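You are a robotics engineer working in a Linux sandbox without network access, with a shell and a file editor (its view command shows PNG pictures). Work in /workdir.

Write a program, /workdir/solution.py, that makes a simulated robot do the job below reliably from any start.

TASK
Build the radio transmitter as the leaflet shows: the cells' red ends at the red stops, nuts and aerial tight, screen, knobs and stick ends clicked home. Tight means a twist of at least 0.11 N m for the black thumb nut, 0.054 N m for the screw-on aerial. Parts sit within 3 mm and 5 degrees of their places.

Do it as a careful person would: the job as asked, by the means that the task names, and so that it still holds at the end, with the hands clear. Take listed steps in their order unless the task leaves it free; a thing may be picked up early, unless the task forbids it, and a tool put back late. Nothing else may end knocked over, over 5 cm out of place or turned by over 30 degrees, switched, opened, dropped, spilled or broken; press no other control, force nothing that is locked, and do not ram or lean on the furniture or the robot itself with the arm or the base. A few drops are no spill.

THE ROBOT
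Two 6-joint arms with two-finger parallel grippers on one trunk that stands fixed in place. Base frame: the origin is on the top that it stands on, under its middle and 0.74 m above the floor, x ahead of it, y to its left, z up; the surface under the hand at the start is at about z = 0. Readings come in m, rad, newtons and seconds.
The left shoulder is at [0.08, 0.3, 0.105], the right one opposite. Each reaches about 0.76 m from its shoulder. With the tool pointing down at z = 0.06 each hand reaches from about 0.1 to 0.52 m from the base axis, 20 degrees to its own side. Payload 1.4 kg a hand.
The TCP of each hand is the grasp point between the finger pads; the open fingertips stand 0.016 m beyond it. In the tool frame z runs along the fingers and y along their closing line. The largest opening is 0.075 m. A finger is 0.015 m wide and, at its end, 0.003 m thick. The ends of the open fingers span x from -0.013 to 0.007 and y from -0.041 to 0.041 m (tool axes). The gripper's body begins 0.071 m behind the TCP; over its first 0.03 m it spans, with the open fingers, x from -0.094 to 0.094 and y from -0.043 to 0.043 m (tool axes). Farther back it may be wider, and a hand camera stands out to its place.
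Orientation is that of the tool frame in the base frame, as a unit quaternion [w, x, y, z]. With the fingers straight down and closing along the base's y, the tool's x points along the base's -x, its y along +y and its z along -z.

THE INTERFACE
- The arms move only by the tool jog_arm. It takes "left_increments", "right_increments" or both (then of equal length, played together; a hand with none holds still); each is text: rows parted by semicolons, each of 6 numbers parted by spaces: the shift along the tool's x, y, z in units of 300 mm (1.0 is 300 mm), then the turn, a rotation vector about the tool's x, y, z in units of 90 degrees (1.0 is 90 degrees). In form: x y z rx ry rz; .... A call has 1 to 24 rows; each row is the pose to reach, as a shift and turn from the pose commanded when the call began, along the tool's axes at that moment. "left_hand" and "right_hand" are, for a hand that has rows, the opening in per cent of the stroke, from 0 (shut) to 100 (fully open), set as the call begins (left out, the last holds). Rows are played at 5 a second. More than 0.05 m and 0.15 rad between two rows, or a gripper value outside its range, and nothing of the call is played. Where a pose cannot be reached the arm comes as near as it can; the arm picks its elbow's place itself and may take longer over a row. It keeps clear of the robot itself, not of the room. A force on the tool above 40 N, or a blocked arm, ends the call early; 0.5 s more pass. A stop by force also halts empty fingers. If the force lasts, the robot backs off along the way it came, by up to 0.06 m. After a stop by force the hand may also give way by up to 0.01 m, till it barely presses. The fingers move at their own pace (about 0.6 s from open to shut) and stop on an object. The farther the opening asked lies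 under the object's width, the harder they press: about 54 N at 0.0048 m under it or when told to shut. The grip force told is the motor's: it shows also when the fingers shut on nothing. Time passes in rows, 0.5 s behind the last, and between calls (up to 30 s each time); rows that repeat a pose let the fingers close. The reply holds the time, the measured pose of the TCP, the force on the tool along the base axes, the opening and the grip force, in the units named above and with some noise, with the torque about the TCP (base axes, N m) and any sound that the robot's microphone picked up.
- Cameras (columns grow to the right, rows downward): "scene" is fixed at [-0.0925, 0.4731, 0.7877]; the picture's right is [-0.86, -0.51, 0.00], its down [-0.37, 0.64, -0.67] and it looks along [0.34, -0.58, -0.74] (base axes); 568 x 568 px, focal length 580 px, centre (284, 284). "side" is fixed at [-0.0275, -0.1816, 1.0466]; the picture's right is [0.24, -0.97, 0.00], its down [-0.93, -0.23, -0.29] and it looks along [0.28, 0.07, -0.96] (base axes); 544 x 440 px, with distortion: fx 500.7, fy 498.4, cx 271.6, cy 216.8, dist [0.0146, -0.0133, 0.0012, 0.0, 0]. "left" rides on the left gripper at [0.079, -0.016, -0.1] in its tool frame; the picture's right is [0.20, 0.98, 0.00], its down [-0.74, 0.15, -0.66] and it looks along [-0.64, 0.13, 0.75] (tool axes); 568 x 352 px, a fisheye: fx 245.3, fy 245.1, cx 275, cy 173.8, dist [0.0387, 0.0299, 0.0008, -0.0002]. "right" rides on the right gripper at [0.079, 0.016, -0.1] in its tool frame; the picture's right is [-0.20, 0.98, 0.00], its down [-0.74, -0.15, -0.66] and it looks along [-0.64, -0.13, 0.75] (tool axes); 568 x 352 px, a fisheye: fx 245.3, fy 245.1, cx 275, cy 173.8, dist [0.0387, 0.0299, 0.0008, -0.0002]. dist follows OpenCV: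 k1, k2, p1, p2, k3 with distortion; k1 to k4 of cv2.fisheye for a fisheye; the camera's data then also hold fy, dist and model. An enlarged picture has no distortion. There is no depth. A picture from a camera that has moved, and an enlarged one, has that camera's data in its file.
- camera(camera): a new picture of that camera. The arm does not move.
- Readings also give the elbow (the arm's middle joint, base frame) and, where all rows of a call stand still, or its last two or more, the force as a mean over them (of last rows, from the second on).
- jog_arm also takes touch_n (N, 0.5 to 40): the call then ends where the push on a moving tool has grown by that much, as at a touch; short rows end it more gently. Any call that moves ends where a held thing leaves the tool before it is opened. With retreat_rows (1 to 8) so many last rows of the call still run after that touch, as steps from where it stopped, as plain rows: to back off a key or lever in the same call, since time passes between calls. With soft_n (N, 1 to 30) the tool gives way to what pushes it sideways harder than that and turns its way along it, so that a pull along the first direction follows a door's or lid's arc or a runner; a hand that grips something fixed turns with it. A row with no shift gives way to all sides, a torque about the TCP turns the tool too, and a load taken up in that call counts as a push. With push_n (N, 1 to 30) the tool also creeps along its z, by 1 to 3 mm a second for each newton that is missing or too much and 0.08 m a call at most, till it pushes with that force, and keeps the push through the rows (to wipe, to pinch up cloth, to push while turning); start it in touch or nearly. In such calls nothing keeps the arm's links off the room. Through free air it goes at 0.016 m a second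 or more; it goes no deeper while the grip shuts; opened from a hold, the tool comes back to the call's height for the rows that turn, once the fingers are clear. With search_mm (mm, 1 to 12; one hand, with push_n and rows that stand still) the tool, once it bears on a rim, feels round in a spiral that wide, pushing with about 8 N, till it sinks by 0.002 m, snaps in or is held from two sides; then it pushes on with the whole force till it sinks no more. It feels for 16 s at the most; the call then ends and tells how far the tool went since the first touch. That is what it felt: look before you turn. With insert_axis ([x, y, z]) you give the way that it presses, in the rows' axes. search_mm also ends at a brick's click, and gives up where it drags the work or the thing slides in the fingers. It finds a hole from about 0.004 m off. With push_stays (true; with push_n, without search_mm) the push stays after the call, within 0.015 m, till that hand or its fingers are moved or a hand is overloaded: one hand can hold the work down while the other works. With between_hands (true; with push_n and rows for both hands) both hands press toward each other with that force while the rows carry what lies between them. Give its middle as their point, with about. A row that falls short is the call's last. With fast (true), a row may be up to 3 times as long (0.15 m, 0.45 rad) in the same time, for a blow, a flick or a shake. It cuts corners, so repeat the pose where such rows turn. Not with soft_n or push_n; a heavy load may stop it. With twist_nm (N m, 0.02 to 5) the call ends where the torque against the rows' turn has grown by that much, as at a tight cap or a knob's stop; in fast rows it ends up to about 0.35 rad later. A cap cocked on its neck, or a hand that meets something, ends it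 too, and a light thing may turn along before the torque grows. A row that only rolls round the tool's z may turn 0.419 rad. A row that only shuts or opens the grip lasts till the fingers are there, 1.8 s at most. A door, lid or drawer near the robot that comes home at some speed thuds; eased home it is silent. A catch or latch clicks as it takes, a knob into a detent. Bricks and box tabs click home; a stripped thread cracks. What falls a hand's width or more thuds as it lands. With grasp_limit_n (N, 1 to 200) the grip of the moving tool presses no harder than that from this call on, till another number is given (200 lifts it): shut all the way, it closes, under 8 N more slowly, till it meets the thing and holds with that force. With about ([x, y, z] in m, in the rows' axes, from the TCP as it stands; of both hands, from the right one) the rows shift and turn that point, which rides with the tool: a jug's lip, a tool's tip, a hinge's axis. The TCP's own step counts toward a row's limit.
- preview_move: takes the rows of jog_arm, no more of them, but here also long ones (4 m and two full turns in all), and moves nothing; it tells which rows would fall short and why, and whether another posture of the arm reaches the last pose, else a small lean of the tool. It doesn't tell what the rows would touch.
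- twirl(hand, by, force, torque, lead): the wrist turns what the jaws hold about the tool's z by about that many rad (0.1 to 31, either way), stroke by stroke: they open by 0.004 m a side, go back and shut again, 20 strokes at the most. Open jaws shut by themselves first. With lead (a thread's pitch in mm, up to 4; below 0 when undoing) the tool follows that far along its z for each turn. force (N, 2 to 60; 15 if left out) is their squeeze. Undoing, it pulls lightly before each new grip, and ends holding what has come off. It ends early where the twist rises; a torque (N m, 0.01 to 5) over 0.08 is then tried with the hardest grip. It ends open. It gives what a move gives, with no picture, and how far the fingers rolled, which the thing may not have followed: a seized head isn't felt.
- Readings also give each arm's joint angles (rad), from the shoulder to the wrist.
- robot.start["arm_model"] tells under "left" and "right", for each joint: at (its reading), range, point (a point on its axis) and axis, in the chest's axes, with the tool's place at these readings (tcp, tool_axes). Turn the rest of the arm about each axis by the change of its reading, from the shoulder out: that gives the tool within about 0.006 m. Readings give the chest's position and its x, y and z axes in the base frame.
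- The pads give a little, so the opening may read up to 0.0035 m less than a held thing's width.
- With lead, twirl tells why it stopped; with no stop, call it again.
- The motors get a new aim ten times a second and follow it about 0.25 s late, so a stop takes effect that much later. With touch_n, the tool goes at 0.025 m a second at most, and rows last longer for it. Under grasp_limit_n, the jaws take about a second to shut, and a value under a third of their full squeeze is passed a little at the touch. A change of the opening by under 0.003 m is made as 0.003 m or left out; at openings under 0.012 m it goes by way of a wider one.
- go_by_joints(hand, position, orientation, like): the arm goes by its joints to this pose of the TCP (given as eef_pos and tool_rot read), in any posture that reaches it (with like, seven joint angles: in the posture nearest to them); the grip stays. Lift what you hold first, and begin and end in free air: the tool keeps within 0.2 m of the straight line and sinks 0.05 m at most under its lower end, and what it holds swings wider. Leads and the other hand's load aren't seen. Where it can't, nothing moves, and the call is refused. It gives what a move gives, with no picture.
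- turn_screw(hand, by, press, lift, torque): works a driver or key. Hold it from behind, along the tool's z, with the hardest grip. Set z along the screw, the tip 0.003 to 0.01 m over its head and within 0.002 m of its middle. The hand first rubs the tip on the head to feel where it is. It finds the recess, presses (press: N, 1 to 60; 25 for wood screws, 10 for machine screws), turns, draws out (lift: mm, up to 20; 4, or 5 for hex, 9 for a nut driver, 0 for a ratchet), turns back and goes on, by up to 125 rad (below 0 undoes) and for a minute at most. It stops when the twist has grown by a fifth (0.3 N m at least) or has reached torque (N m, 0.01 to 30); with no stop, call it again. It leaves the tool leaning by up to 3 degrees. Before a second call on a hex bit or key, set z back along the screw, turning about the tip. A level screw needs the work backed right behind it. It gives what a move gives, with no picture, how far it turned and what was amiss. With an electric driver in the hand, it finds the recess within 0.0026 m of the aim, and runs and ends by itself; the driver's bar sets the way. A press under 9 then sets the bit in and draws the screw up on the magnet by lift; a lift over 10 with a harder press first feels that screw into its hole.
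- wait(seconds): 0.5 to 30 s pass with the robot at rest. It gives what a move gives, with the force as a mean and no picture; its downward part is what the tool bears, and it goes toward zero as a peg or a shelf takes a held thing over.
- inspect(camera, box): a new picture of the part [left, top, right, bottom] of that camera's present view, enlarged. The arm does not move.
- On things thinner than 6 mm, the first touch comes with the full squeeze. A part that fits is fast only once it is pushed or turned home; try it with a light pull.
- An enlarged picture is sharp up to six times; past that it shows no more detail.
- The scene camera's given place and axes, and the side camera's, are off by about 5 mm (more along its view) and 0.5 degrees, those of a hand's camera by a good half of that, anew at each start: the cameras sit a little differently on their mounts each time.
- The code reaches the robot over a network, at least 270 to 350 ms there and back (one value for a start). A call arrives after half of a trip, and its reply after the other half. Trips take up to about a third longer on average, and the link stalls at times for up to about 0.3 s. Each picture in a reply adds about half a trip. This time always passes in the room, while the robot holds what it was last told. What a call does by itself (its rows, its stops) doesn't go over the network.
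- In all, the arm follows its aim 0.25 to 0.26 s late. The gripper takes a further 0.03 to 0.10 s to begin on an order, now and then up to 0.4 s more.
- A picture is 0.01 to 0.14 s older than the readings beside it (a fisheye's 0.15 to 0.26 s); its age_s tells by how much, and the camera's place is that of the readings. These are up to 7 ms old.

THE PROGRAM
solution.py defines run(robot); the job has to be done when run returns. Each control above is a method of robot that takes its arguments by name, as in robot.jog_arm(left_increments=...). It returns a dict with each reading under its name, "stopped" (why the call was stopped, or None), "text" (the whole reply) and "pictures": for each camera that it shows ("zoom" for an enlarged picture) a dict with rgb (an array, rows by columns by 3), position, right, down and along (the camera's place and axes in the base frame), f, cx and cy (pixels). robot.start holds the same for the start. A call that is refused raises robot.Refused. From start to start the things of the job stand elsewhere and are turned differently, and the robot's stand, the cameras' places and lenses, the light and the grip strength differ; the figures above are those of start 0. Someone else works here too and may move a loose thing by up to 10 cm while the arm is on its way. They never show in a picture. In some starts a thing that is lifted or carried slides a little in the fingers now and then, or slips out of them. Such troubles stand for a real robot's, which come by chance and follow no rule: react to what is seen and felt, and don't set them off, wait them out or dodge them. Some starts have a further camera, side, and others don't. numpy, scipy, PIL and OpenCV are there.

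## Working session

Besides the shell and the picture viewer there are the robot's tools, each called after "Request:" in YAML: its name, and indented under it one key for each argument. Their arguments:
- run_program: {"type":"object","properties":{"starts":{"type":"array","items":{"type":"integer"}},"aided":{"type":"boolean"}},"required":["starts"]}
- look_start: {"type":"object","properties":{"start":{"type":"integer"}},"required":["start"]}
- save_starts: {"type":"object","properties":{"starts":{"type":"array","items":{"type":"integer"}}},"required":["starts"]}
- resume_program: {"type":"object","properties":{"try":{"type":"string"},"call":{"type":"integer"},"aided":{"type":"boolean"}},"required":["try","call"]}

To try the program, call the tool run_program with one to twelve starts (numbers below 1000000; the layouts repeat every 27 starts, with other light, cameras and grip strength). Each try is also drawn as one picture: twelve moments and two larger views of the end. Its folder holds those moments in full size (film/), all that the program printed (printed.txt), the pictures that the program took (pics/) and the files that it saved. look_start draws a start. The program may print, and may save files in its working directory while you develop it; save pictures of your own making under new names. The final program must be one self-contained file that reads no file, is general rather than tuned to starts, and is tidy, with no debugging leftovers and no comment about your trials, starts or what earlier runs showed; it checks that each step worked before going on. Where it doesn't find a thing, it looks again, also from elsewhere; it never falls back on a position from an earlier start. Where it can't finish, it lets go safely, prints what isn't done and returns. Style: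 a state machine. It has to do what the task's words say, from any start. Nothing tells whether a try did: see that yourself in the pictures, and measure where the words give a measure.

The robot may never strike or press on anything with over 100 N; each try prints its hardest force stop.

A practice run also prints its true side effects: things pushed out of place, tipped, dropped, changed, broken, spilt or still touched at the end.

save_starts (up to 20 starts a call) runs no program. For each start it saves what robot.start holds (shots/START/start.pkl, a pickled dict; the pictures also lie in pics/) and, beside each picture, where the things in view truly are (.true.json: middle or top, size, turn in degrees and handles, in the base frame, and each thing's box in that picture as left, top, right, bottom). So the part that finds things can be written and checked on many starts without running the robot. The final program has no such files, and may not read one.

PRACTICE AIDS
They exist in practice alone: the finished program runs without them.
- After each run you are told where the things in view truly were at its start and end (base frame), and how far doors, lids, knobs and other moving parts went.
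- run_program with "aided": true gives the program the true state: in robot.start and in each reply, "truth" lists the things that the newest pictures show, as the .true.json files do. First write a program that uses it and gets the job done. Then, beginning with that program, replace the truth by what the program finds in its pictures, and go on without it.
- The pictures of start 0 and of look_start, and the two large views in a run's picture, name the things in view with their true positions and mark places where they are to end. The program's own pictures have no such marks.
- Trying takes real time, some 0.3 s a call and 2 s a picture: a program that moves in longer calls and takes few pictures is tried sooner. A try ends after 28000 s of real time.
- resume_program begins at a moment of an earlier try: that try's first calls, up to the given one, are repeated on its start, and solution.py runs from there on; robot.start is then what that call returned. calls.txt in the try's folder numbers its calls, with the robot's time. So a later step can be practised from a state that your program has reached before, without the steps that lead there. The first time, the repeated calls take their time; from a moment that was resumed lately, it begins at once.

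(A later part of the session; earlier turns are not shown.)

```bash
cd /workdir; cat src/m_job.py
```

```text
# ---------------------------------------------------------------- the job

class Unfinished(Exception):
    """The job can't go on."""


class Job:
    """The state machine: each state does its work, checks it, and returns the next state."""

    OVERHEAD = 55 * MM

    def __init__(self, robot):
        self.body = Body(robot)
        self.things, self.seated, self.steps = [], {}, list(STEPS)
        self.sight = Sight(self.body, self.things)
        self.first_wall = min(-0.42, self.body.hands[1].pose[1, 3] - 0.1)
        self.chart = Chart([hand.foot for hand in self.body.hands], self.first_wall)
        self.chance = np.random.default_rng(0)
        self.thing, self.taking, self.leaving, self.final, self.last_seen = None, None, None, False, None
        self.tries = 0

    def run(self):
        state = self.wake
        while state:
            try:
                state = state()
            except Slip:
                state = self.recover

    @property
    def back(self):
        return next((thing for thing in self.things if thing.kind is BACK), None)

    def loose(self, kind):
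        return [thing for thing in self.things if thing.kind is kind and thing not in self.seated.values()]

    def missing(self, kind):
        return kind.count - sum(thing.kind is kind for thing in self.things)

    # ------------------------------------------------------------ moving about

    def planner(self, without=None, blanket=0.0):
        return Planner(self.body.hands, self.chart.relief([thing for thing in self.things if thing is not without], blanket))

    def go(self, hand, pose, opening=None):
        """Brings the hand to a pose by a clear way, over all loose things if it can, and tells whether it got there."""
        width = hand.opening if opening is None else max(opening, hand.opening)
        for blanket in (self.OVERHEAD, 0.0):
            planner = self.planner(blanket=blanket)
            way = planner.route(hand, pose, width)
            if way is None and self.park(self.body.other(hand)):
                way = planner.route(hand, pose, width)
            if way is not None:
                return not hand.travel(way, opening)
        return False

    def park(self, hand):
        """Folds the arm away over its own side, and tells whether it had to move."""
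        folded = np.array([0.1 * hand.side, -0.1, 1.6, 1.4, 0, np.clip(hand.joints[5], -0.5, 0.5)])
        if np.abs(hand.joints - folded)[:5].max() < 0.1:
            return False
        for blanket in (self.OVERHEAD, 0.0):
            way = self.planner(blanket=blanket).route(hand, hand.arm.links(folded)[6, 0], hand.opening)
            if way is not None:
                return not hand.travel(way)
        return False

    def visit(self, hand, point, span, distance):
        """Brings the hand's camera over a point, and tells whether it could."""
        views, costs = self.sight.views(hand, self.planner(blanket=self.OVERHEAD), point, span, distance)
        order = np.argsort(costs + 0.5 * self.chance.random(len(costs)))
        return any(self.go(hand, hand.arm.links(views[number])[6, 0]) for number in order[:4])

    def frame_on(self, hand, thing):
        """A picture of a thing from where the hand is."""
        spread = 3 * thing.doubt + 6 * MM + self.sight.sway(hand, hand.joints, thing.middle)[:3, :3].trace() ** 0.5
        return hand.picture(carry(thing.pose, thing.shape.corners), spread)

    # ------------------------------------------------------------ getting to know the arms and the table

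    def wake(self):
        """Finds how the cameras sit on the hands, and a shell to calibrate the arms by."""
        cameras = [camera for camera in ("scene", "side") if camera in self.body.robot.start["pictures"]]
        pictures = [self.body.overview(camera) for camera in cameras]
        for hand in self.body.hands:
            self.park(hand)
            trim_camera(hand)
        pictures += [self.body.overview(camera) for camera in cameras]
        self.take_stock(pictures, (BACK, FACE), 0.74)
        for distance in (0.4, 0.33, 0.44):
            if not self.things:
                self.take_stock(self.sweep(self.chart.around(np.array([0.28, 0]), 0.25), distance), (BACK, FACE), 0.7)
        if not self.things:
            raise Unfinished("neither shell is to be seen")
        for thing in self.things:
            thing.doubt = 0.01
        self.chart = Chart([hand.foot for hand in self.body.hands], self.first_wall)
        return self.calibrate

    def calibrate(self):
        """Looks at the shells with each hand from the sides that tell most about the arm's errors."""
        marks = list(self.things)
        for hand in self.body.hands:
            self.park(self.body.other(hand))
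            planner, seen = self.planner(blanket=self.chart.UNSEEN), 0
            for _ in range(14):
                if seen == 8:
                    break
                distances, margin = ((0.22, 0.32), 0.015) if seen > 1 else ((0.36,), 0.04)
                options = [(cost - self.sight.gain(hand, joints, mark.middle), mark, joints)
                           for mark in marks for distance in distances
                           for joints, cost in zip(*self.sight.views(hand, planner, mark.middle, 0.1, distance, margin))]
                for _, mark, joints in sorted(options, key=lambda option: option[0] + self.chance.random())[:6]:
                    way = planner.route(hand, hand.arm.links(joints)[6, 0], hand.opening)
                    if way is not None and not hand.travel(way):
                        seen += self.sight.locate(self.frame_on(hand, mark), mark) is not None
                        break
                for mark in marks:
                    if mark.spot is not None:
                        x, y, yaw = self.sight.calibration.spots[mark.spot]
                        mark.pose = frame(rot_z(yaw), [x, y, 0])
            if seen < 3:
                raise Unfinished("the " + hand.name + " arm can't be calibrated")
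        return self.survey

    def sweep(self, wanted, distance):
        """Pictures from that distance which between them show the wanted cells of the chart."""
        pictures, chart, span = [], self.chart, 0.38 * distance
        chances = 2 * wanted
        for hand in sorted(self.body.hands, key=lambda hand: hand.pose[1, 3] * hand.side):
            while True:
                own = (chances > 0) & (chart.y * hand.side >= 0) & (chart.y > chart.wall - 0.12)
                amount = cv2.boxFilter(own.astype(np.float32), -1, (int(1.3 * span / chart.PITCH) | 1,) * 2, normalize=False)
                worthwhile = amount >= (200 if distance > 0.35 else 8)
                if not worthwhile.any():
                    break
                pull = worthwhile * cv2.GaussianBlur(amount, (0, 0), 6) * np.exp(-norm(chart.points - hand.pose[:3, 3]) / 0.5)
                point = chart.points[np.unravel_index(pull.argmax(), pull.shape)]
                if abs(point[1]) < 0.2:
                    self.park(self.body.other(hand))
                if self.visit(hand, point, span, distance):
                    pictures.append(hand.picture(point, span))
                    labels = tones_of(pictures[-1])
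                    chances[chart.add(pictures[-1], labels == TONES.index("table"), labels > 0)] = 0
                    chart.update(self.things)
                chances -= chart.around(point, span)
        return pictures

    def take_stock(self, pictures, kinds, least, toppled=False):
        """Adds the missing things of those kinds that the pictures show."""
        for kind in kinds:
            if self.missing(kind):
                found = find(pictures, kind, self.things, self.chart, self.sight.sway, least - 0.12 * (kind is TRAY), toppled)
                self.things += [thing for _, thing in found[:self.missing(kind)]]
                self.chart.update(self.things)

    def survey(self):
        """Looks over the whole table, then closer at what is not explained."""
        self.take_stock(self.sweep(self.chart.bench, 0.36), TELLTALES, 0.73)
        for distance, least in ((0.27, 0.71), (0.22, 0.68)):
            if any(self.missing(kind) for kind in TELLTALES if kind is not TRAY):
                self.take_stock(self.sweep(self.chart.puzzling, distance), TELLTALES, least, True)
        return self.choose

    def search(self):
        """Looks for a part that isn't where it was: near that place first, then everywhere."""
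        kind = self.steps[0].kind if self.back else BACK
        rounds = [(self.chart.bench, 0.33, 0.7), (self.chart.bench, 0.26, 0.64)]
        if self.last_seen is not None:
            rounds[:0] = [(self.chart.around(self.last_seen, radius), 0.28, least) for radius, least in ((0.06, 0.72), (0.14, 0.68))]
        missing = self.missing(kind)
        for wanted, distance, least in rounds:
            self.take_stock(self.sweep(wanted, distance), TELLTALES, least, True)
            if self.missing(kind) < missing:
                return self.choose
        if self.back and self.loose(kind):
            return self.choose
        raise Unfinished("the " + kind.name + " is nowhere to be seen")

    def lose(self, thing):
        self.last_seen = thing.middle
        self.things.remove(thing)
        return self.search

    def recover(self):
        """Opens the hand that has lost its load, and has the load looked for."""
        for hand in self.body.hands:
            if hand.load:
                self.last_seen, hand.load = hand.pose[:3, 3], None
                hand.set_opening(hand.grip.width + 8 * MM)
        return self.search

    # ------------------------------------------------------------ the steps of the leaflet

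    def seat_of(self, step):
        if step.on:
            return self.seated[step.on].pose @ inverse(step.on.seat) @ step.seat
        return self.back.pose @ step.seat

    def locate_work(self, picture):
        """Moves the shell and all that is in it to where the picture shows it, and tells whether it does."""
        mark = self.seated.get(FACE_STEP, self.back)
        before, mark.spot, mark.doubt = mark.pose, None, max(mark.doubt, 2.5 * MM)
        if not self.sight.locate(picture, mark):
            return False
        for thing in {self.back, *self.seated.values()} - {mark}:
            thing.pose = mark.pose @ inverse(before) @ thing.pose
        return True

    def choose(self):
        """Picks the next step's part, and how to bring it to its seat."""
        if not self.steps:
            return self.withdraw
        step = self.steps[0]
        self.tries += 1
        if self.tries > 12:
            raise Unfinished("the " + step.kind.name + " would not go in")
        if not self.back or not self.loose(step.kind):
            return self.search
        self.thing = min(self.loose(step.kind), key=lambda thing: (thing is not self.thing, norm(thing.middle - self.back.middle)))
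        planner = self.planner(self.thing)
        goals = planner.stances(step.kind, shifted(self.seat_of(step), step.short * UP), step.rise + 0.03,
                                most_lean=DEG if step.push or step.twist else 25 * DEG)
        way = planner.transfer(self.thing, goals, 0.045)
        if way is None:
            if self.tries > 6:
                raise Unfinished("no way to bring the " + step.kind.name + " to its place")
            nearby = self.chart.around(self.thing.middle, 0.16) | self.chart.around(self.back.middle, 0.22)
            self.sweep(nearby & self.chart.puzzling, 0.25)
            self.tries += 2
            return self.choose
        self.taking, self.leaving = way
        self.final = self.leaving in goals.values()
        return self.approach

    def approach(self):
        """Looks at the part from just above it."""
        hand, thing, stance = self.taking.hand, self.thing, self.taking
        self.park(self.body.other(hand))
        hover = self.planner(blanket=self.OVERHEAD).raised(hand, stance.tool, stance.opening, 5 * MM)[-1]
        if not self.go(hand, hand.arm.links(hover)[6, 0], stance.opening):
            return self.choose
        before, thing.doubt = thing.pose, max(thing.doubt, 4 * MM)
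        picture = self.frame_on(hand, thing)
        fit = self.sight.locate(picture, thing)
        if not fit or merit(picture, thing.kind, fit) < 0.5:
            return self.lose(thing)
        part = min(thing.kind.spins(thing.pose), key=lambda pose: norm(gap(pose, stance.part)[3:]))
        if norm(thing.middle - carry(before, thing.shape.middle)) > 8 * MM or norm(gap(part, stance.part)[3:]) > 15 * DEG:
            return self.choose
        stance.part = part
        return self.grasp

    def grasp(self):
        hand, thing, stance = self.taking.hand, self.thing, self.taking
        tool, above = stance.part @ stance.grip.pose, hand.pose
        hand.glide(shifted(tool, (above[2, 3] - tool[2, 3] - 0.01) * UP), rest=0)
        hand.glide(shifted(tool, 1.5 * MM * UP), stride=0.008, touch_n=15)
        hand.settle(tool)
        held = inverse(hand.pose) @ stance.part
        hand.follow([hand.joints] * 5, 0)
        if abs(hand.opening - stance.grip.width + 1.5 * MM) > 3.5 * MM:
            hand.set_opening(stance.opening)
            hand.glide(above)
            return self.choose
        hand.anchor = hand.in_hand = self.squared(held, stance.grip)
        hand.load, hand.grip = thing, stance.grip
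        self.things.remove(thing)
        hand.glide(shifted(hand.pose, 0.025 * UP), stride=0.01)
        self.sight.weigh_load(hand.picture(self.framing(hand)))
        return self.align if self.final else self.set_down

    @staticmethod
    def squared(held, grip):
        """How a part sits in the hand once the pads have centred and squared it."""
        nominal = inverse(grip.pose)
        pivot = np.array([0, 0, 12 * MM])
        miss = gap(shifted(held, -pivot) @ inverse(shifted(nominal, -pivot)), np.eye(4)) * [1, 0, 1, 0, 1, 0]
        return frame(None, pivot) @ nudged(np.eye(4), miss) @ shifted(nominal, -pivot)

    @staticmethod
    def framing(hand, *others):
        pose = hand.pose @ hand.in_hand
        corners = carry(pose, hand.load.shape.corners)
        return np.vstack([corners + unit(corners - carry(pose, hand.load.shape.middle)) * 0.012, *others])

    def set_down(self):
        """Stands the load on the table."""
        hand, thing, stance = self.leaving.hand, self.thing, self.leaving
        if not self.go(hand, shifted(stance.part, 0.02 * UP) @ inverse(hand.in_hand)):
            raise Unfinished("no way")
        self.sight.weigh_load(hand.picture(self.framing(hand)))
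        tool = stance.part @ inverse(hand.in_hand)
        hand.glide(shifted(tool, 3 * MM * UP), stride=0.008)
        hand.glide(shifted(tool, -0.5 * MM * UP), stride=0.002, touch_n=8)
        self.release(hand, stance.opening)
        if not self.sight.locate(self.frame_on(hand, thing), thing):
            return self.lose(thing)
        return self.choose

    def release(self, hand, opening):
        thing, hand.load = hand.load, None
        thing.put(hand.pose @ hand.in_hand, 3 * MM)
        self.things.append(thing)
        hand.follow([hand.joints] * 2, opening)
        hand.glide(shifted(hand.pose, 0.03 * UP), stride=0.008)

    def align(self):
        """Holds the load just over its guide."""
        hand, step, stance = self.leaving.hand, self.steps[0], self.leaving
        spin = frame(self.seat_of(step)[:3, :3].T @ stance.part[:3, :3])

        def tool_at(height):
            return shifted(self.seat_of(step), height * self.back.pose[:3, 2]) @ spin @ inverse(hand.in_hand)

        hover = self.planner().raised(hand, tool_at(step.rise + 20 * MM), hand.opening, 6 * MM)[-1]
        if not self.go(hand, hand.arm.links(hover)[6, 0]):
            raise Unfinished("no way")
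        for attempt in range(5):
            around = carry(self.seat_of(step), circle(0, 0, 0, 70, 8)) + [0, 0, step.rise]
            picture = hand.picture(self.framing(hand, around))
            if not self.locate_work(picture):
                raise Unfinished("can't see")
            self.sight.weigh_load(picture)
            guide = self.seated.get(step.on, self.back)
            if attempt == 0 and (step.on or FACE_STEP in self.seated):
                fit = self.sight.refine(picture, guide, [0.8, 0.8, 0.2], [0.2, 0.2, 0.5])
                note("guide", fit.score, fit.count, gap(fit.pose, guide.pose) * SC)
                if fit.score > FIRM:
                    guide.pose = fit.pose
            target = tool_at(step.rise + 2 * MM)
            miss = gap(target @ hand.in_hand, hand.pose @ hand.in_hand)
            note("miss", miss * SC)
            if norm(miss[:2]) < 0.4 * MM and abs(miss[2]) < 1.5 * MM:
                break
            if attempt == 0:
                hand.glide(shifted(target, -miss[2] * UP), rest=0)
                hand.glide(target, stride=0.006, touch_n=15)
            hand.settle(target, 0.25 * MM)
        self.home = tool_at(step.short)
        return self.insert

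    def insert(self):
        hand, step = self.leaving.hand, self.steps[0]
        hand.glide(shifted(self.home, -1 * MM * UP), stride=0.003, touch_n=10)
        note("left", gap(self.home, hand.pose) * SC)
        self.sight.weigh_load(hand.picture(self.framing(hand)), 2)
        return self.fasten

    def fasten(self):
        hand, step = self.leaving.hand, self.steps[0]
        if step.push:
            hand.follow([hand.joints] * 10, push_n=step.push)
            note("left", gap(self.home, hand.pose) * SC)
            self.sight.weigh_load(hand.picture(self.framing(hand)), 2)
        if step.twist:
            for _ in range(4):
                reply = self.body.call("twirl", hand=hand.name, by=15, lead=1.0, torque=step.twist)
                note("left", gap(self.home, hand.pose) * SC)
                if reply["stopped"]:
                    break
        self.release(hand, self.leaving.opening)
        return self.check

    def check(self):
        hand, step, thing = self.leaving.hand, self.steps[0], self.thing
        picture = hand.picture(carry(self.seat_of(step), circle(0, 0, 0, 110, 8)))
        self.locate_work(picture)
        seat = thing.pose = self.seat_of(step)
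        fit = match(picture, thing.shape, [seat], spread_of([0.7, 0.7, 4], [3, 3, 2]), self.sight.screens(picture, thing))
        note("check", step.kind.name, fit.score, gap(inverse(self.back.pose) @ fit.pose, step.seat) * SC)
        miss = gap(fit.pose, seat)
        thing.pose = nudged(seat, miss * [1, 1, 0, 0, 0, 1])
        self.seated[self.steps.pop(0)] = thing
        self.tries = 0
        return self.choose

    def withdraw(self):
        for hand in self.body.hands:
            self.park(hand)


def run(robot):
    try:
        Job(robot).run()
    except Unfinished as reason:
        print("Not done:", reason)
```

```bash
cd /workdir; cat src/a_head.py src/c_parts.py src/g_hand.py
```

```text
"""Builds the radio transmitter of the leaflet with two arms and their hand cameras."""
import itertools
import math

import cv2
import numpy as np
from scipy.spatial import cKDTree
from scipy.spatial.transform import Rotation

cv2.setNumThreads(1)
MM = 0.001
DEG = np.pi / 180
UP = np.array([0.0, 0.0, 1.0])


# ---------------------------------------------------------------- rigid motions

def rot(vector):
    return cv2.Rodrigues(np.asarray(vector, float))[0]


def rot_x(angle):
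    c, s = np.cos(angle), np.sin(angle)
    return np.array([[1, 0, 0], [0, c, -s], [0, s, c]])


def rot_y(angle):
    c, s = np.cos(angle), np.sin(angle)
    return np.array([[c, 0, s], [0, 1, 0], [-s, 0, c]])


def rot_z(angle):
    c, s = np.cos(angle), np.sin(angle)
    return np.array([[c, -s, 0], [s, c, 0], [0, 0, 1]])


def rotvec(matrix):
    return Rotation.from_matrix(matrix).as_rotvec()


def frame(turn=None, place=(0, 0, 0)):
    pose = np.eye(4)
    pose[:3, 3] = place
    if turn is not None:
        pose[:3, :3] = turn
    return pose


def inverse(pose):
    return frame(pose[:3, :3].T, -pose[:3, :3].T @ pose[:3, 3])


def carry(pose, points):
    return np.asarray(points) @ pose[:3, :3].T + pose[:3, 3]


def shifted(pose, shift):
    return frame(pose[:3, :3], pose[:3, 3] + shift)


def nudged(pose, step):
    """The pose shifted by step[:3] and turned by step[3:] about its own origin, in the outer axes."""
    return frame(rot(step[3:]) @ pose[:3, :3], pose[:3, 3] + step[:3])


def gap(pose, other):
    """The step that takes other to pose."""
    return np.r_[pose[:3, 3] - other[:3, 3], rotvec(pose[:3, :3] @ other[:3, :3].T)]


def both_axes(pose):
    """The matrix that takes a step from the pose's own axes to the outer ones."""
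    return np.kron(np.eye(2), pose[:3, :3])


def norm(vectors):
    return np.linalg.norm(vectors, axis=-1)


def unit(vectors):
    return vectors / np.maximum(norm(vectors), 1e-12)[..., None]


def wrap(angle):
    return (angle + np.pi) % (2 * np.pi) - np.pi


def heading(vector):
    return math.atan2(vector[1], vector[0])



# ---------------------------------------------------------------- the gripper (tool frame)

DOWN = np.diag([-1.0, 1.0, -1.0])
FINGERTIP = 16 * MM
STROKE = 75 * MM
FINGER_LEVELS, FINGER_BACK, FINGER_FRONT, FINGER_THICKNESS = np.array([
    [-63, -91, 9.0, 23.0], [-51, -91, 8.4, 22.0], [-48, -70, 8.2, 21.0], [-41, -55, 7.8, 18.0], [-30, -42, 7.4, 13.8],
    [-15, -29.7, 6.9, 8.0], [16, -5.75, 5.85, 2.8]]).T


def finger_ring(z, side):
    back, front, thickness = (np.interp(z, FINGER_LEVELS, row) for row in (FINGER_BACK, FINGER_FRONT, FINGER_THICKNESS))
    return oblong((back + front) / 2, side * thickness / 2, z, front - back, thickness)


def finger_outline(side):
    """The rim of an open finger as the hand's camera sees it."""
    rim = np.array([[-29.74, 0, -15], [-5.74, 0, 16], [5.85, 0, 16], [5.85, 2.82, 16], [6.8, 7.07, -12.12], [7.73, 17.64, -40]])
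    return Line((rim * MM + [0, STROKE / 2, 0]) * [1, side, 1])


class Cloud:
    """Points on the gripper; those on the fingers move with the opening."""

    def __init__(self, levels, pitch, fixed=()):
        fingers = [np.vstack([strewn(finger_ring(z, side), pitch) for z in levels]) for side in (-1, 1)]
        self.points = np.vstack(fingers + list(fixed))
        self.sides = np.zeros_like(self.points)
        self.sides[:2 * len(fingers[0]), 1] = np.repeat([-0.5, 0.5], len(fingers[0]))

    def at(self, opening):
        return self.points + self.sides * opening


FINGER_SOLIDS = {side: [Solid([finger_ring(low, side), finger_ring(high, side)], "dark")
                        for low, high in zip(FINGER_LEVELS, FINGER_LEVELS[1:])] for side in (-1, 1)}
FINGER_ENDS = Cloud(np.arange(16, -31, -2), 2.5)
HAND_BODY = Cloud([-30, -36, -42, -48, -51, -63], 9, [
    strewn(oblong(-44, 0, -68, 78, 90), 9), strewn(oblong(-52, 0, -112, 88, 58), 9), circle(-44, 0, -140, 60),
    strewn(oblong(30, 0, -112, 95, 36), 9), strewn(oblong(87, 0, -93, 1, 56), 9), strewn(oblong(100, 0, -108, 1, 56), 9)])
HAND_ROUGH = Cloud([16, 6, -4, -15, -24], 9, [])


# ---------------------------------------------------------------- the parts (z up from their feet)

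def casing(top, length, width, colour):
    return Solid([oblong(0, 0, 0, length, width), oblong(0, 0, top - 0.6, length, width),
                  oblong(0, 0, top, length - 1.2, width - 1.2)], colour)


def back_shell():
    pieces = [block(0, 0, 0, 3, 170, 140, "dark", 14, lines=False), Mark(oblong(0, 0, 0, 170, 140, 14)),
              Mark(oblong(0, 0, 17, 170, 140, 14)), Mark(oblong(0, 0, 17, 164, 134, 11))]
    outer, inner = oblong(0, 0, 0, 170, 140, 14), oblong(0, 0, 0, 164, 134, 11)
    for first in range(0, len(outer)):
        second = (first + 1) % len(outer)
        ring = np.array([outer[first], outer[second], inner[second], inner[first]])
        pieces.append(Solid([ring, ring + 17 * MM * UP], "dark", lines=False))
    pieces += fence(0, 52, 3, 14, 41.2, 29.2, 2.2, "dark")
    for side, pin in ((-1, -40), (1, 34)):
        pieces += fence(side * 42, 14, 3, 12, 49.2, 49.2, 2.2, "dark") + fence(side * 60, 52, 3, 15, 23.2, 23.2, 2.2, "dark")
        pieces += [rod(side * 74.5, -3, "dark", (3, 10), (17, 10)), rod(side * 74.5, -3, "dark", (17, 5), (48.5, 5), (52, 2.9)),
                   rod(pin, -28, "dark", (3, 12.6), (12.5, 12.6)), rod(pin, -28, "dark", (12.5, 4.1), (17, 4.1), (19.3, 2.4))]
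        for end in (-1, 1):
            x = side * 35.5 + end * 22
            pieces += [block(x, -55.3, 3, 9.7, 8, 18.8, "dark"), block(x, -66, 3, 19, 8, 2.6, "dark"),
                       block(x, -44.6, 3, 19, 8, 2.6, "dark"),
                       block(side * 35.5 + end * 34.3, -55.3, 3, 22.7, 2.5, 14, "red" if end > 0 else "silver")]
    return pieces


def face_shell():
    pieces = [block(0, 0, 0, 22.8, 170, 140, "white", 14), block(0, 6, 22.8, 37.6, 12.1, 19.7, "white"),
              Mark(circle(0, 50.8, 22.8, 11.3), "dark"), Mark(oblong(0, -28, 22.8, 49.3, 18.1, 2.9), "dark")]
    for side in (-1, 1):
        pieces += [Mark(oblong(side * 42, 14, 22.8, 38.1, 38.1, 2.8), "dark"), Mark(circle(side * 60, 51.8, 22.8, 10.9), "dark"),
                   Mark(circle(side * 74.5, -3, 22.8, 5.8), "dark"), Mark(circle(side * 54, -28, 22.8, 11.1), "dark")]
    return pieces


def board():
    pieces = [block(0, 0, 0, 2, 134, 26, "green", 2.2), block(41.9, 0, 2, 7.6, 7, 22, "white"),
              Mark(circle(-40, 0, 2, 5.56)), Mark(circle(34, 0, 2, 5.56)), Mark(oblong(0, 0, 2, 30, 11), "dark", lines=False)]
    for x in (-54, 54):
        pieces += [block(x, 0, 2, 10.3, 12.7, 12.7, "silver"), rod(x, 0, "dark", (10.3, 8.1), (26.2, 8.1)),
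                   rod(x, 0, "silver", (26.2, 5.85), (36.4, 5.85), (38, 3.75))]
    return pieces + fence(0, 0, 2, 10, 31.1, 12.15, 2, "dark")


def screen():
    return [Solid([oblong(0, 0, 10, 55.8, 22.4), oblong(0, 0, 19.2, 55.8, 22.4), oblong(0, 0, 20, 54.2, 20.8)], "dark"),
            block(-25.1, 0, 0, 10, 4.8, 20.2, "dark"), block(25.1, 0, 0, 10, 4.8, 20.2, "dark"),
            block(0, 11.7, 12, 20, 40, 2.5, "orange"), Mark(oblong(0, -1.2, 20, 50, 15.2), "white")] + [
        Mark(oblong(x, -7.2 + height / 2, 20, 6, height), "dark")
        for x, height in ((-15.9, 5.7), (-5.5, 11.7), (5.0, 8.5), (15.5, 11.7))]


def cell():
    return [rod(0, 0, "green", (-32.25, 18), (22.1, 18)), rod(0, 0, "red", (22.1, 18), (32.25, 18)),
            Mark(circle(0, 0, 32.25, 7.5), "silver"), Mark(circle(0, 0, -32.25, 13.7), "silver")]


def toggle():
    return [casing(27.1, 16, 16, "green"), rod(0, 0, "silver", (27.1, 8), (36.4, 8)), rod(0, 0, "silver", (36.4, 3.5), (41, 3.5)),
            rod(0, 0, "dark", (41, 6.55), (49.5, 6.55), (51.5, 3.8))]


def module():
    return [casing(25.2, 34, 22, "orange"), rod(0, 0, "gold", (25.2, 8.9), (35.35, 8.9)),
            rod(0, 0, "gold", (35.35, 6), (42.3, 6), (44.3, 4))]


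def gimbal(colour):
    return [casing(28.3, 42, 42, "dark"), block(0, 0, 28.3, 33.25, 35.1, 35.1, colour, 6), Mark(circle(0, 0, 33.25, 26.75)),
            rod(0, 0, "dark", (33.25, 26.75), (36.25, 18.7), (37.25, 8), lines=False), rod(0, 0, "silver", (36.25, 8), (39.8, 8)),
            rod(0, 0, "silver", (39.8, 4), (48.3, 4), (49.5, 2.2))] + [
        Mark(circle(x, y, 33.5, 2.95, 8)) for x in (-13, 13) for y in (-13, 13)]


def nut():
    return [rod(0, 0, "dark", (0, 13.2), (8.5, 13.2)), rod(0, 0, "dark", (8.5, 21.6), (18, 21.6)), Mark(circle(0, 0, 18, 5.6))]


def knob():
    return [rod(0, 0, "yellow", (0, 17.9), (11.4, 17.9)), rod(0, 0, "yellow", (11.4, 16.8), (13.7, 16.8), (14.75, 14.7))]


def stick_end():
    return [rod(0, 0, "silver", (0, 12), (10.45, 12)), rod(0, 0, "silver", (10.45, 13.5), (20.8, 13.5)),
            Mark(circle(0, 0, 0, 5.2), "dark"), Mark(circle(0, 0, 20.8, 1.8, 8))]


def aerial():
    return [rod(0, 0, "gold", (0, 15.6), (9.3, 15.6)), rod(0, 0, "dark", (9.3, 15.2), (18.6, 15.2), (20.1, 12.4)),
            rod(0, 0, "dark", (20.1, 10.7), (51, 10.7), (55.4, 6.4))]


def cell_tray():
    return [block(0, 0, 0, 4, 63, 82, "white")] + [
        block(x, y + dy, 4, 12, 8, 2, "white", lines=False) for x in (-20, 20) for y in (-24, 24) for dy in (-10.3, 10.3)]


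class Grip:
    """A way to hold a part: the tool's pose in the part's frame and the width between the pads."""

    def __init__(self, pose, width, lean, cost):
        self.pose, self.width, self.lean, self.cost = pose, width, lean, cost


class Kind:
    """A kind of thing. turns is how often it repeats about its z (0: round); sites are where the pads may go.

    A site is a point, the heading of the closing line, the width there, how far the fingertips reach
    past the point, and the leans of the tool from the part's z, all in mm and degrees.
    """

    def __init__(self, name, pieces, turns, sites=(), stances=((0, 0),), count=1):
        self.name, self.turns, self.count = name, turns, count
        self.shape = Shape(pieces, np.clip(np.ptp(Shape(pieces, 9).corners, axis=0).max() / (70 * MM), 0.5, 1.5))
        self.size = norm(self.shape.high - self.shape.low)
        self.skin = self.shape.skin(500 if self.size > 0.1 else 260)
        self.stances = [self.resting(rot_y(pitch * DEG) @ rot_z(roll * DEG)) for pitch, roll in stances]
        self.grips = [grip for rank, site in enumerate(sites) for grip in self.grips_at(rank, *site)]

    def resting(self, turn):
        """The pose so turned that rests on the table with its middle over the origin."""
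        middle = turn @ self.shape.middle
        return frame(turn, [-middle[0], -middle[1], -(self.shape.corners @ turn[2]).min()])

    def spins(self, pose):
        """The poses that the part can't be told from; a lying round part gets its y level."""
        if self.turns:
            angles = np.arange(self.turns) * 2 * np.pi / self.turns
        elif abs(pose[2, 2]) > 0.7:
            angles = np.arange(18) * 20 * DEG
        else:
            angles = math.atan2(pose[2, 1], pose[2, 0]) + np.array([0, np.pi])
        return np.array([pose @ frame(rot_z(angle)) for angle in angles])

    def grips_at(self, rank, point, closing, width, bite, leans):
        for flip, lean in itertools.product((0,) if self.turns % 2 == 0 else (0, 180), leans):
            turn = rot_z((closing + flip - 90) * DEG) @ DOWN @ rot_y(lean * DEG)
            hand = np.vstack([cloud.at((width + 3) * MM) for cloud in (FINGER_ENDS, HAND_BODY)])
            for depth in np.arange(bite, -0.1, -0.5):
                pose = frame(turn, np.array(point) * MM) @ frame(None, [0, 0, depth * MM - FINGERTIP])
                tools = [spun @ pose for stance in self.stances for spun in self.spins(stance)]
                lowest = [carry(tool, FINGER_ENDS.at(width * MM))[:, 2].min() for tool in tools if tool[2, 2] < -0.6]
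                if lowest and min(lowest) > 1.1 * MM and depth_in(self.shape.solids, carry(pose, hand)) < -0.2 * MM:
                    yield Grip(pose, width * MM, lean, 0.15 * rank)
                    break


UPRIGHT = (0, 20, -20, 38, -38)
TURNING = (40, 70, -70, 90, -90, 110, -110, 140, -140, 160, -160, 180)
ACROSS = (90, -90, 70, -70, 110, -110, 52, -52, 128, -128)
LYING, ANY_SIDE = ((0, 0), (90, 0), (180, 0)), ((0, 0), (90, 0), (90, 90))
BACK = Kind("back shell", back_shell(), 1, [((0, 4, 8), 0, 40.8, 4, UPRIGHT)])
FACE = Kind("face shell", face_shell(), 1, [((0, 6, 30), 0, 12.1, 5.5, UPRIGHT), ((0, 6, 30), 90, 19.7, 5.5, UPRIGHT)])
BOARD = Kind("board", board(), 1, [((0, 0, 7), 90, 12.15, 4, UPRIGHT), ((0, 0, 7), 0, 31.1, 4, UPRIGHT)])
SCREEN = Kind("screen", screen(), 1, [((0, 0, 15), 90, 24.1, 6, UPRIGHT), ((0, 0, 15), 0, 55.8, 6, UPRIGHT + TURNING)])
CELL = Kind("cell", cell(), 0, [((0, 0, z), 90, 18, 3, ACROSS) for z in (0, -6, 6)], ((90, 0),), 2)
TOGGLE = Kind("toggle", toggle(), 4, [((0, 0, 20), 90, 16, 5, UPRIGHT + TURNING)], ((0, 0), (90, 0)), 2)
MODULE = Kind("module", module(), 2, [((0, 0, 19), 90, 22, 4, UPRIGHT + TURNING), ((0, 0, 19), 0, 34, 4, UPRIGHT + TURNING)], ANY_SIDE)
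RED_GIMBAL, BLUE_GIMBAL = (Kind(colour + " gimbal", gimbal(colour), 4, [((0, 0, 21), 90, 42, 5, UPRIGHT + TURNING)], ((0, 0), (90, 0)))
                           for colour in ("red", "blue"))
NUT = Kind("thumb nut", nut(), 0, [((0, 0, 13.5), 90, 21.8, 5.5, UPRIGHT + TURNING)], LYING, 2)
KNOB = Kind("knob", knob(), 0, [((0, 0, 8), 90, 17.9, 5, UPRIGHT + TURNING)], LYING, 2)
STICK_END = Kind("stick end", stick_end(), 0, [((0, 0, 15.5), 90, 13.5, 5, UPRIGHT + TURNING)], LYING, 2)
AERIAL = Kind("aerial", aerial(), 0, [((0, 0, 13), 90, 15.3, 5, UPRIGHT), ((0, 0, 27), 90, 10.7, 4, (45,) + TURNING[1:])],
              ((0, 0), (93, 0)))
TRAY = Kind("cell tray", cell_tray(), 2)


class Step:
    """A part's seat in the back shell's frame, and how high above it the part first meets its guide.

    on is the step whose part carries that guide, if the shell doesn't; push (N) or twist (N m) makes the part fast;
    short is how far above the seat the fingers have to let it go.
    """

    def __init__(self, kind, place, rise, on=None, push=0, twist=0, short=0, turn=None):
        self.kind, self.seat, self.rise = kind, frame(turn, np.array(place) * MM), rise * MM
        self.on, self.push, self.twist, self.short = on, push, twist, short * MM


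BOARD_STEP, MODULE_STEP, FACE_STEP = Step(BOARD, (0, -28, 12.5), 7), Step(MODULE, (0, 52, 3), 11), Step(FACE, (0, 0, 17), 19)
GIMBAL_STEPS = [Step(RED_GIMBAL, (-42, 14, 3), 9), Step(BLUE_GIMBAL, (42, 14, 3), 9)]
STEPS = [BOARD_STEP, Step(SCREEN, (0, -28, 14.5), 8, BOARD_STEP, push=25),
         *(Step(CELL, (x, -55.3, 18.7), 13, short=4, turn=rot_y(90 * DEG)) for x in (-35.5, 35.5)),
         *(Step(TOGGLE, (x, 52, 3), 12) for x in (-60, 60)), MODULE_STEP, *GIMBAL_STEPS, FACE_STEP,
         *(Step(NUT, (x, -3, 39.8), 12.2, twist=0.16) for x in (-74.5, 74.5)),
         *(Step(KNOB, (x, -28, 40.5), 10, BOARD_STEP, push=25) for x in (-54, 54)),
         *(Step(STICK_END, (x, 14, 42.8), 10, gimbal, push=25) for x, gimbal in zip((-42, 42), GIMBAL_STEPS)),
         Step(AERIAL, (0, 52, 39.8), 7.5, MODULE_STEP, twist=0.085)]


# ---------------------------------------------------------------- moving and looking with a hand

class Slip(Exception):
    """The load has left the fingers."""


class Hand:
    """One arm with its gripper and camera. All poses here are true ones, not the motors' readings."""

    def __init__(self, body, name, side):
        self.body, self.name, self.side = body, name, side
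        self.foot = np.array([0.06, 0.3 * side, 0.105])
        self.joints, self.play = None, 0.0
        self.load, self.in_hand, self.anchor, self.grip = None, None, None, None
        self.cast = np.ones(3, np.float32)
        self.read(body.reply)
        self.lens = Picture(body.reply["pictures"][name])
        self.arm = Arm(self.foot, inverse(self.reading) @ self.lens.pose)

    def read(self, reply):
        w, x, y, z = reply[self.name + "_tool_rot"]
        self.reading = frame(Rotation.from_quat([x, y, z, w]).as_matrix(), reply[self.name + "_eef_pos"])
        self.opening = reply[self.name + "_opening"]
        self.swing_to(joints_for(shifted(self.reading, -self.foot)))

    def swing_to(self, joints):
        if self.joints is not None:
            self.play = float(np.clip(self.play + self.joints[0] - joints[0], -PLAY, PLAY))
        self.joints = joints

    @property
    def pose(self):
        return self.arm.links(self.joints, self.play)[6, 0]

    @property
    def eye(self):
        return self.pose @ self.arm.camera()

    def fingers(self):
        """The fingers as things that hide others."""
        pose = self.pose
        return [(solids, pose @ frame(None, [0, side * self.opening / 2, 0])) for side, solids in FINGER_SOLIDS.items()]

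    def bones(self, whole=True):
        """Points along the middle of the arm up to its elbow, or of the whole arm and its hand."""
        frames = self.arm.links(self.joints)[:, 0]
        shoulder, elbow, wrist = frames[1:4, :3, 3]
        corners = [shoulder * [1, 1, 0.4], shoulder, elbow]
        if whole:
            corners += [carry(frames[2], [FOREARM[0], 0, 0.06]), wrist, *carry(frames[6], np.array([
                [-44, 0, -150], [55, 0, -105], [-50, 0, -70], [-20, 0, -30]]) * MM)]
        return np.vstack([np.linspace(start, end, 6) for start, end in zip(corners, corners[1:])])

    def joints_to(self, pose):
        joints = self.arm.joints(pose, self.play)
        swing = joints[0] - self.joints[0]
        return joints if abs(swing) < 0.04 * DEG else self.arm.joints(pose, -math.copysign(PLAY, swing))

    def follow(self, path, opening=None, **options):
        """Plays rows of joint angles, and tells why they were stopped, if they were."""
        if opening is not None:
            options[self.name + "_hand"] = float(np.clip(100 * opening / STROKE, 0, 100))
        for first in range(0, len(path), 24):
            rows = np.array(path[first:first + 24])
            steps = inverse(shifted(self.reading, -self.foot)) @ chain(rows)[6]
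            numbers = np.c_[steps[:, :3, 3] / 0.3, rotvec(steps[:, :3, :3]) / (np.pi / 2)]
            options[self.name + "_increments"] = ";".join(" ".join(f"{n:.6f}" for n in row) for row in numbers)
            for joints in rows[:-1] if len(options) < 3 else ():
                self.swing_to(joints)
            stopped = self.body.call("jog_arm", **options)["stopped"]
            if self.load and self.opening < self.grip.width - 6 * MM:
                raise Slip
            if stopped:
                return stopped
        return None

    def travel(self, waypoints, opening=None):
        """Goes by the joints through the waypoints."""
        path, last = [], self.joints
        for joints in waypoints:
            fine = np.linspace(last, joints, 200)
            poses = chain(fine)[6]
            turns = np.linalg.norm(np.diff(poses[:, :3, :3], axis=0), axis=(1, 2)) / 2 ** 0.5
            rows = np.r_[0, np.cumsum(np.maximum(norm(np.diff(poses[:, :3, 3], axis=0)) / 0.042, turns / 0.135))]
            count = int(rows[-1]) + 1
            path += list(last + np.outer(np.interp(np.arange(1, count + 1) * rows[-1] / count, rows, np.linspace(0, 1, 200)),
                                         joints - last))
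            last = joints
        return self.follow(path + [last], opening)

    def glide(self, pose, stride=0.02, rest=1, opening=None, **options):
        """Goes straight to the pose."""
        start = self.pose
        step = gap(pose, start)
        count = int(max(norm(step[:3]) / stride, norm(step[3:]) / 0.1)) + 1
        joints = self.joints_to(pose)
        path = [self.arm.joints(nudged(start, step * share), self.play) for share in np.arange(1, count) / count]
        return self.follow(path + [joints] * (1 + rest), opening, **options)

    def settle(self, pose, within=0.4 * MM, tries=3):
        """Takes up what the soft joints have left of the way to the pose."""
        for _ in range(tries):
            step = gap(pose, self.pose)
            if norm(step[:3]) < within and norm(step[3:]) < 0.6 * DEG:
                return
            if self.glide(pose, rest=0):
                return

    def set_opening(self, opening):
        return self.follow([self.joints] * 2, opening)

    def picture(self, points, margin=0.0):
        """A picture enlarged to the points and a margin in m round them."""
        self.lens.pose = self.eye
        points = np.atleast_2d(points)
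        pixels = np.clip(self.lens.project(points), 0, self.lens.size)
        margin *= self.lens.focal[0] / norm(points.mean(0) - self.lens.pose[:3, 3])
        side = np.clip(np.ptp(pixels, axis=0).max() + 2 * margin, 64, 300)
        corner = np.clip((pixels.min(0) + pixels.max(0) - side) / 2, 0, self.lens.size - side)
        box = [int(n) for n in (*corner, *(corner + side))]
        data = self.body.robot.inspect(camera=self.name, box=box)["pictures"]["zoom"]
        picture = Picture(data)
        picture.pose, picture.hand, picture.joints, picture.play = self.eye, self, self.joints, self.play
        picture.tool, picture.fingers, picture.cast = self.pose, self.fingers(), self.cast
        picture.bones = np.vstack([self.bones(False), self.body.other(self).bones()])
        return picture


class Body:
    """The robot's two hands and its last reply."""

    def __init__(self, robot):
        self.robot, self.reply = robot, robot.start
        self.hands = [Hand(self, "left", 1), Hand(self, "right", -1)]

    def call(self, control, **arguments):
        self.reply = getattr(self.robot, control)(**arguments)
        for hand in self.hands:
            hand.read(self.reply)
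        return self.reply

    def overview(self, camera):
        """A picture from one of the fixed cameras."""
        picture = Picture(self.robot.camera(camera=camera)["pictures"][camera])
        picture.hand, picture.joints, picture.fingers, picture.cast = None, None, [], np.ones(3, np.float32)
        picture.bones = np.vstack([hand.bones() for hand in self.hands])
        return picture

    def other(self, hand):
        return self.hands[1 - self.hands.index(hand)]
```

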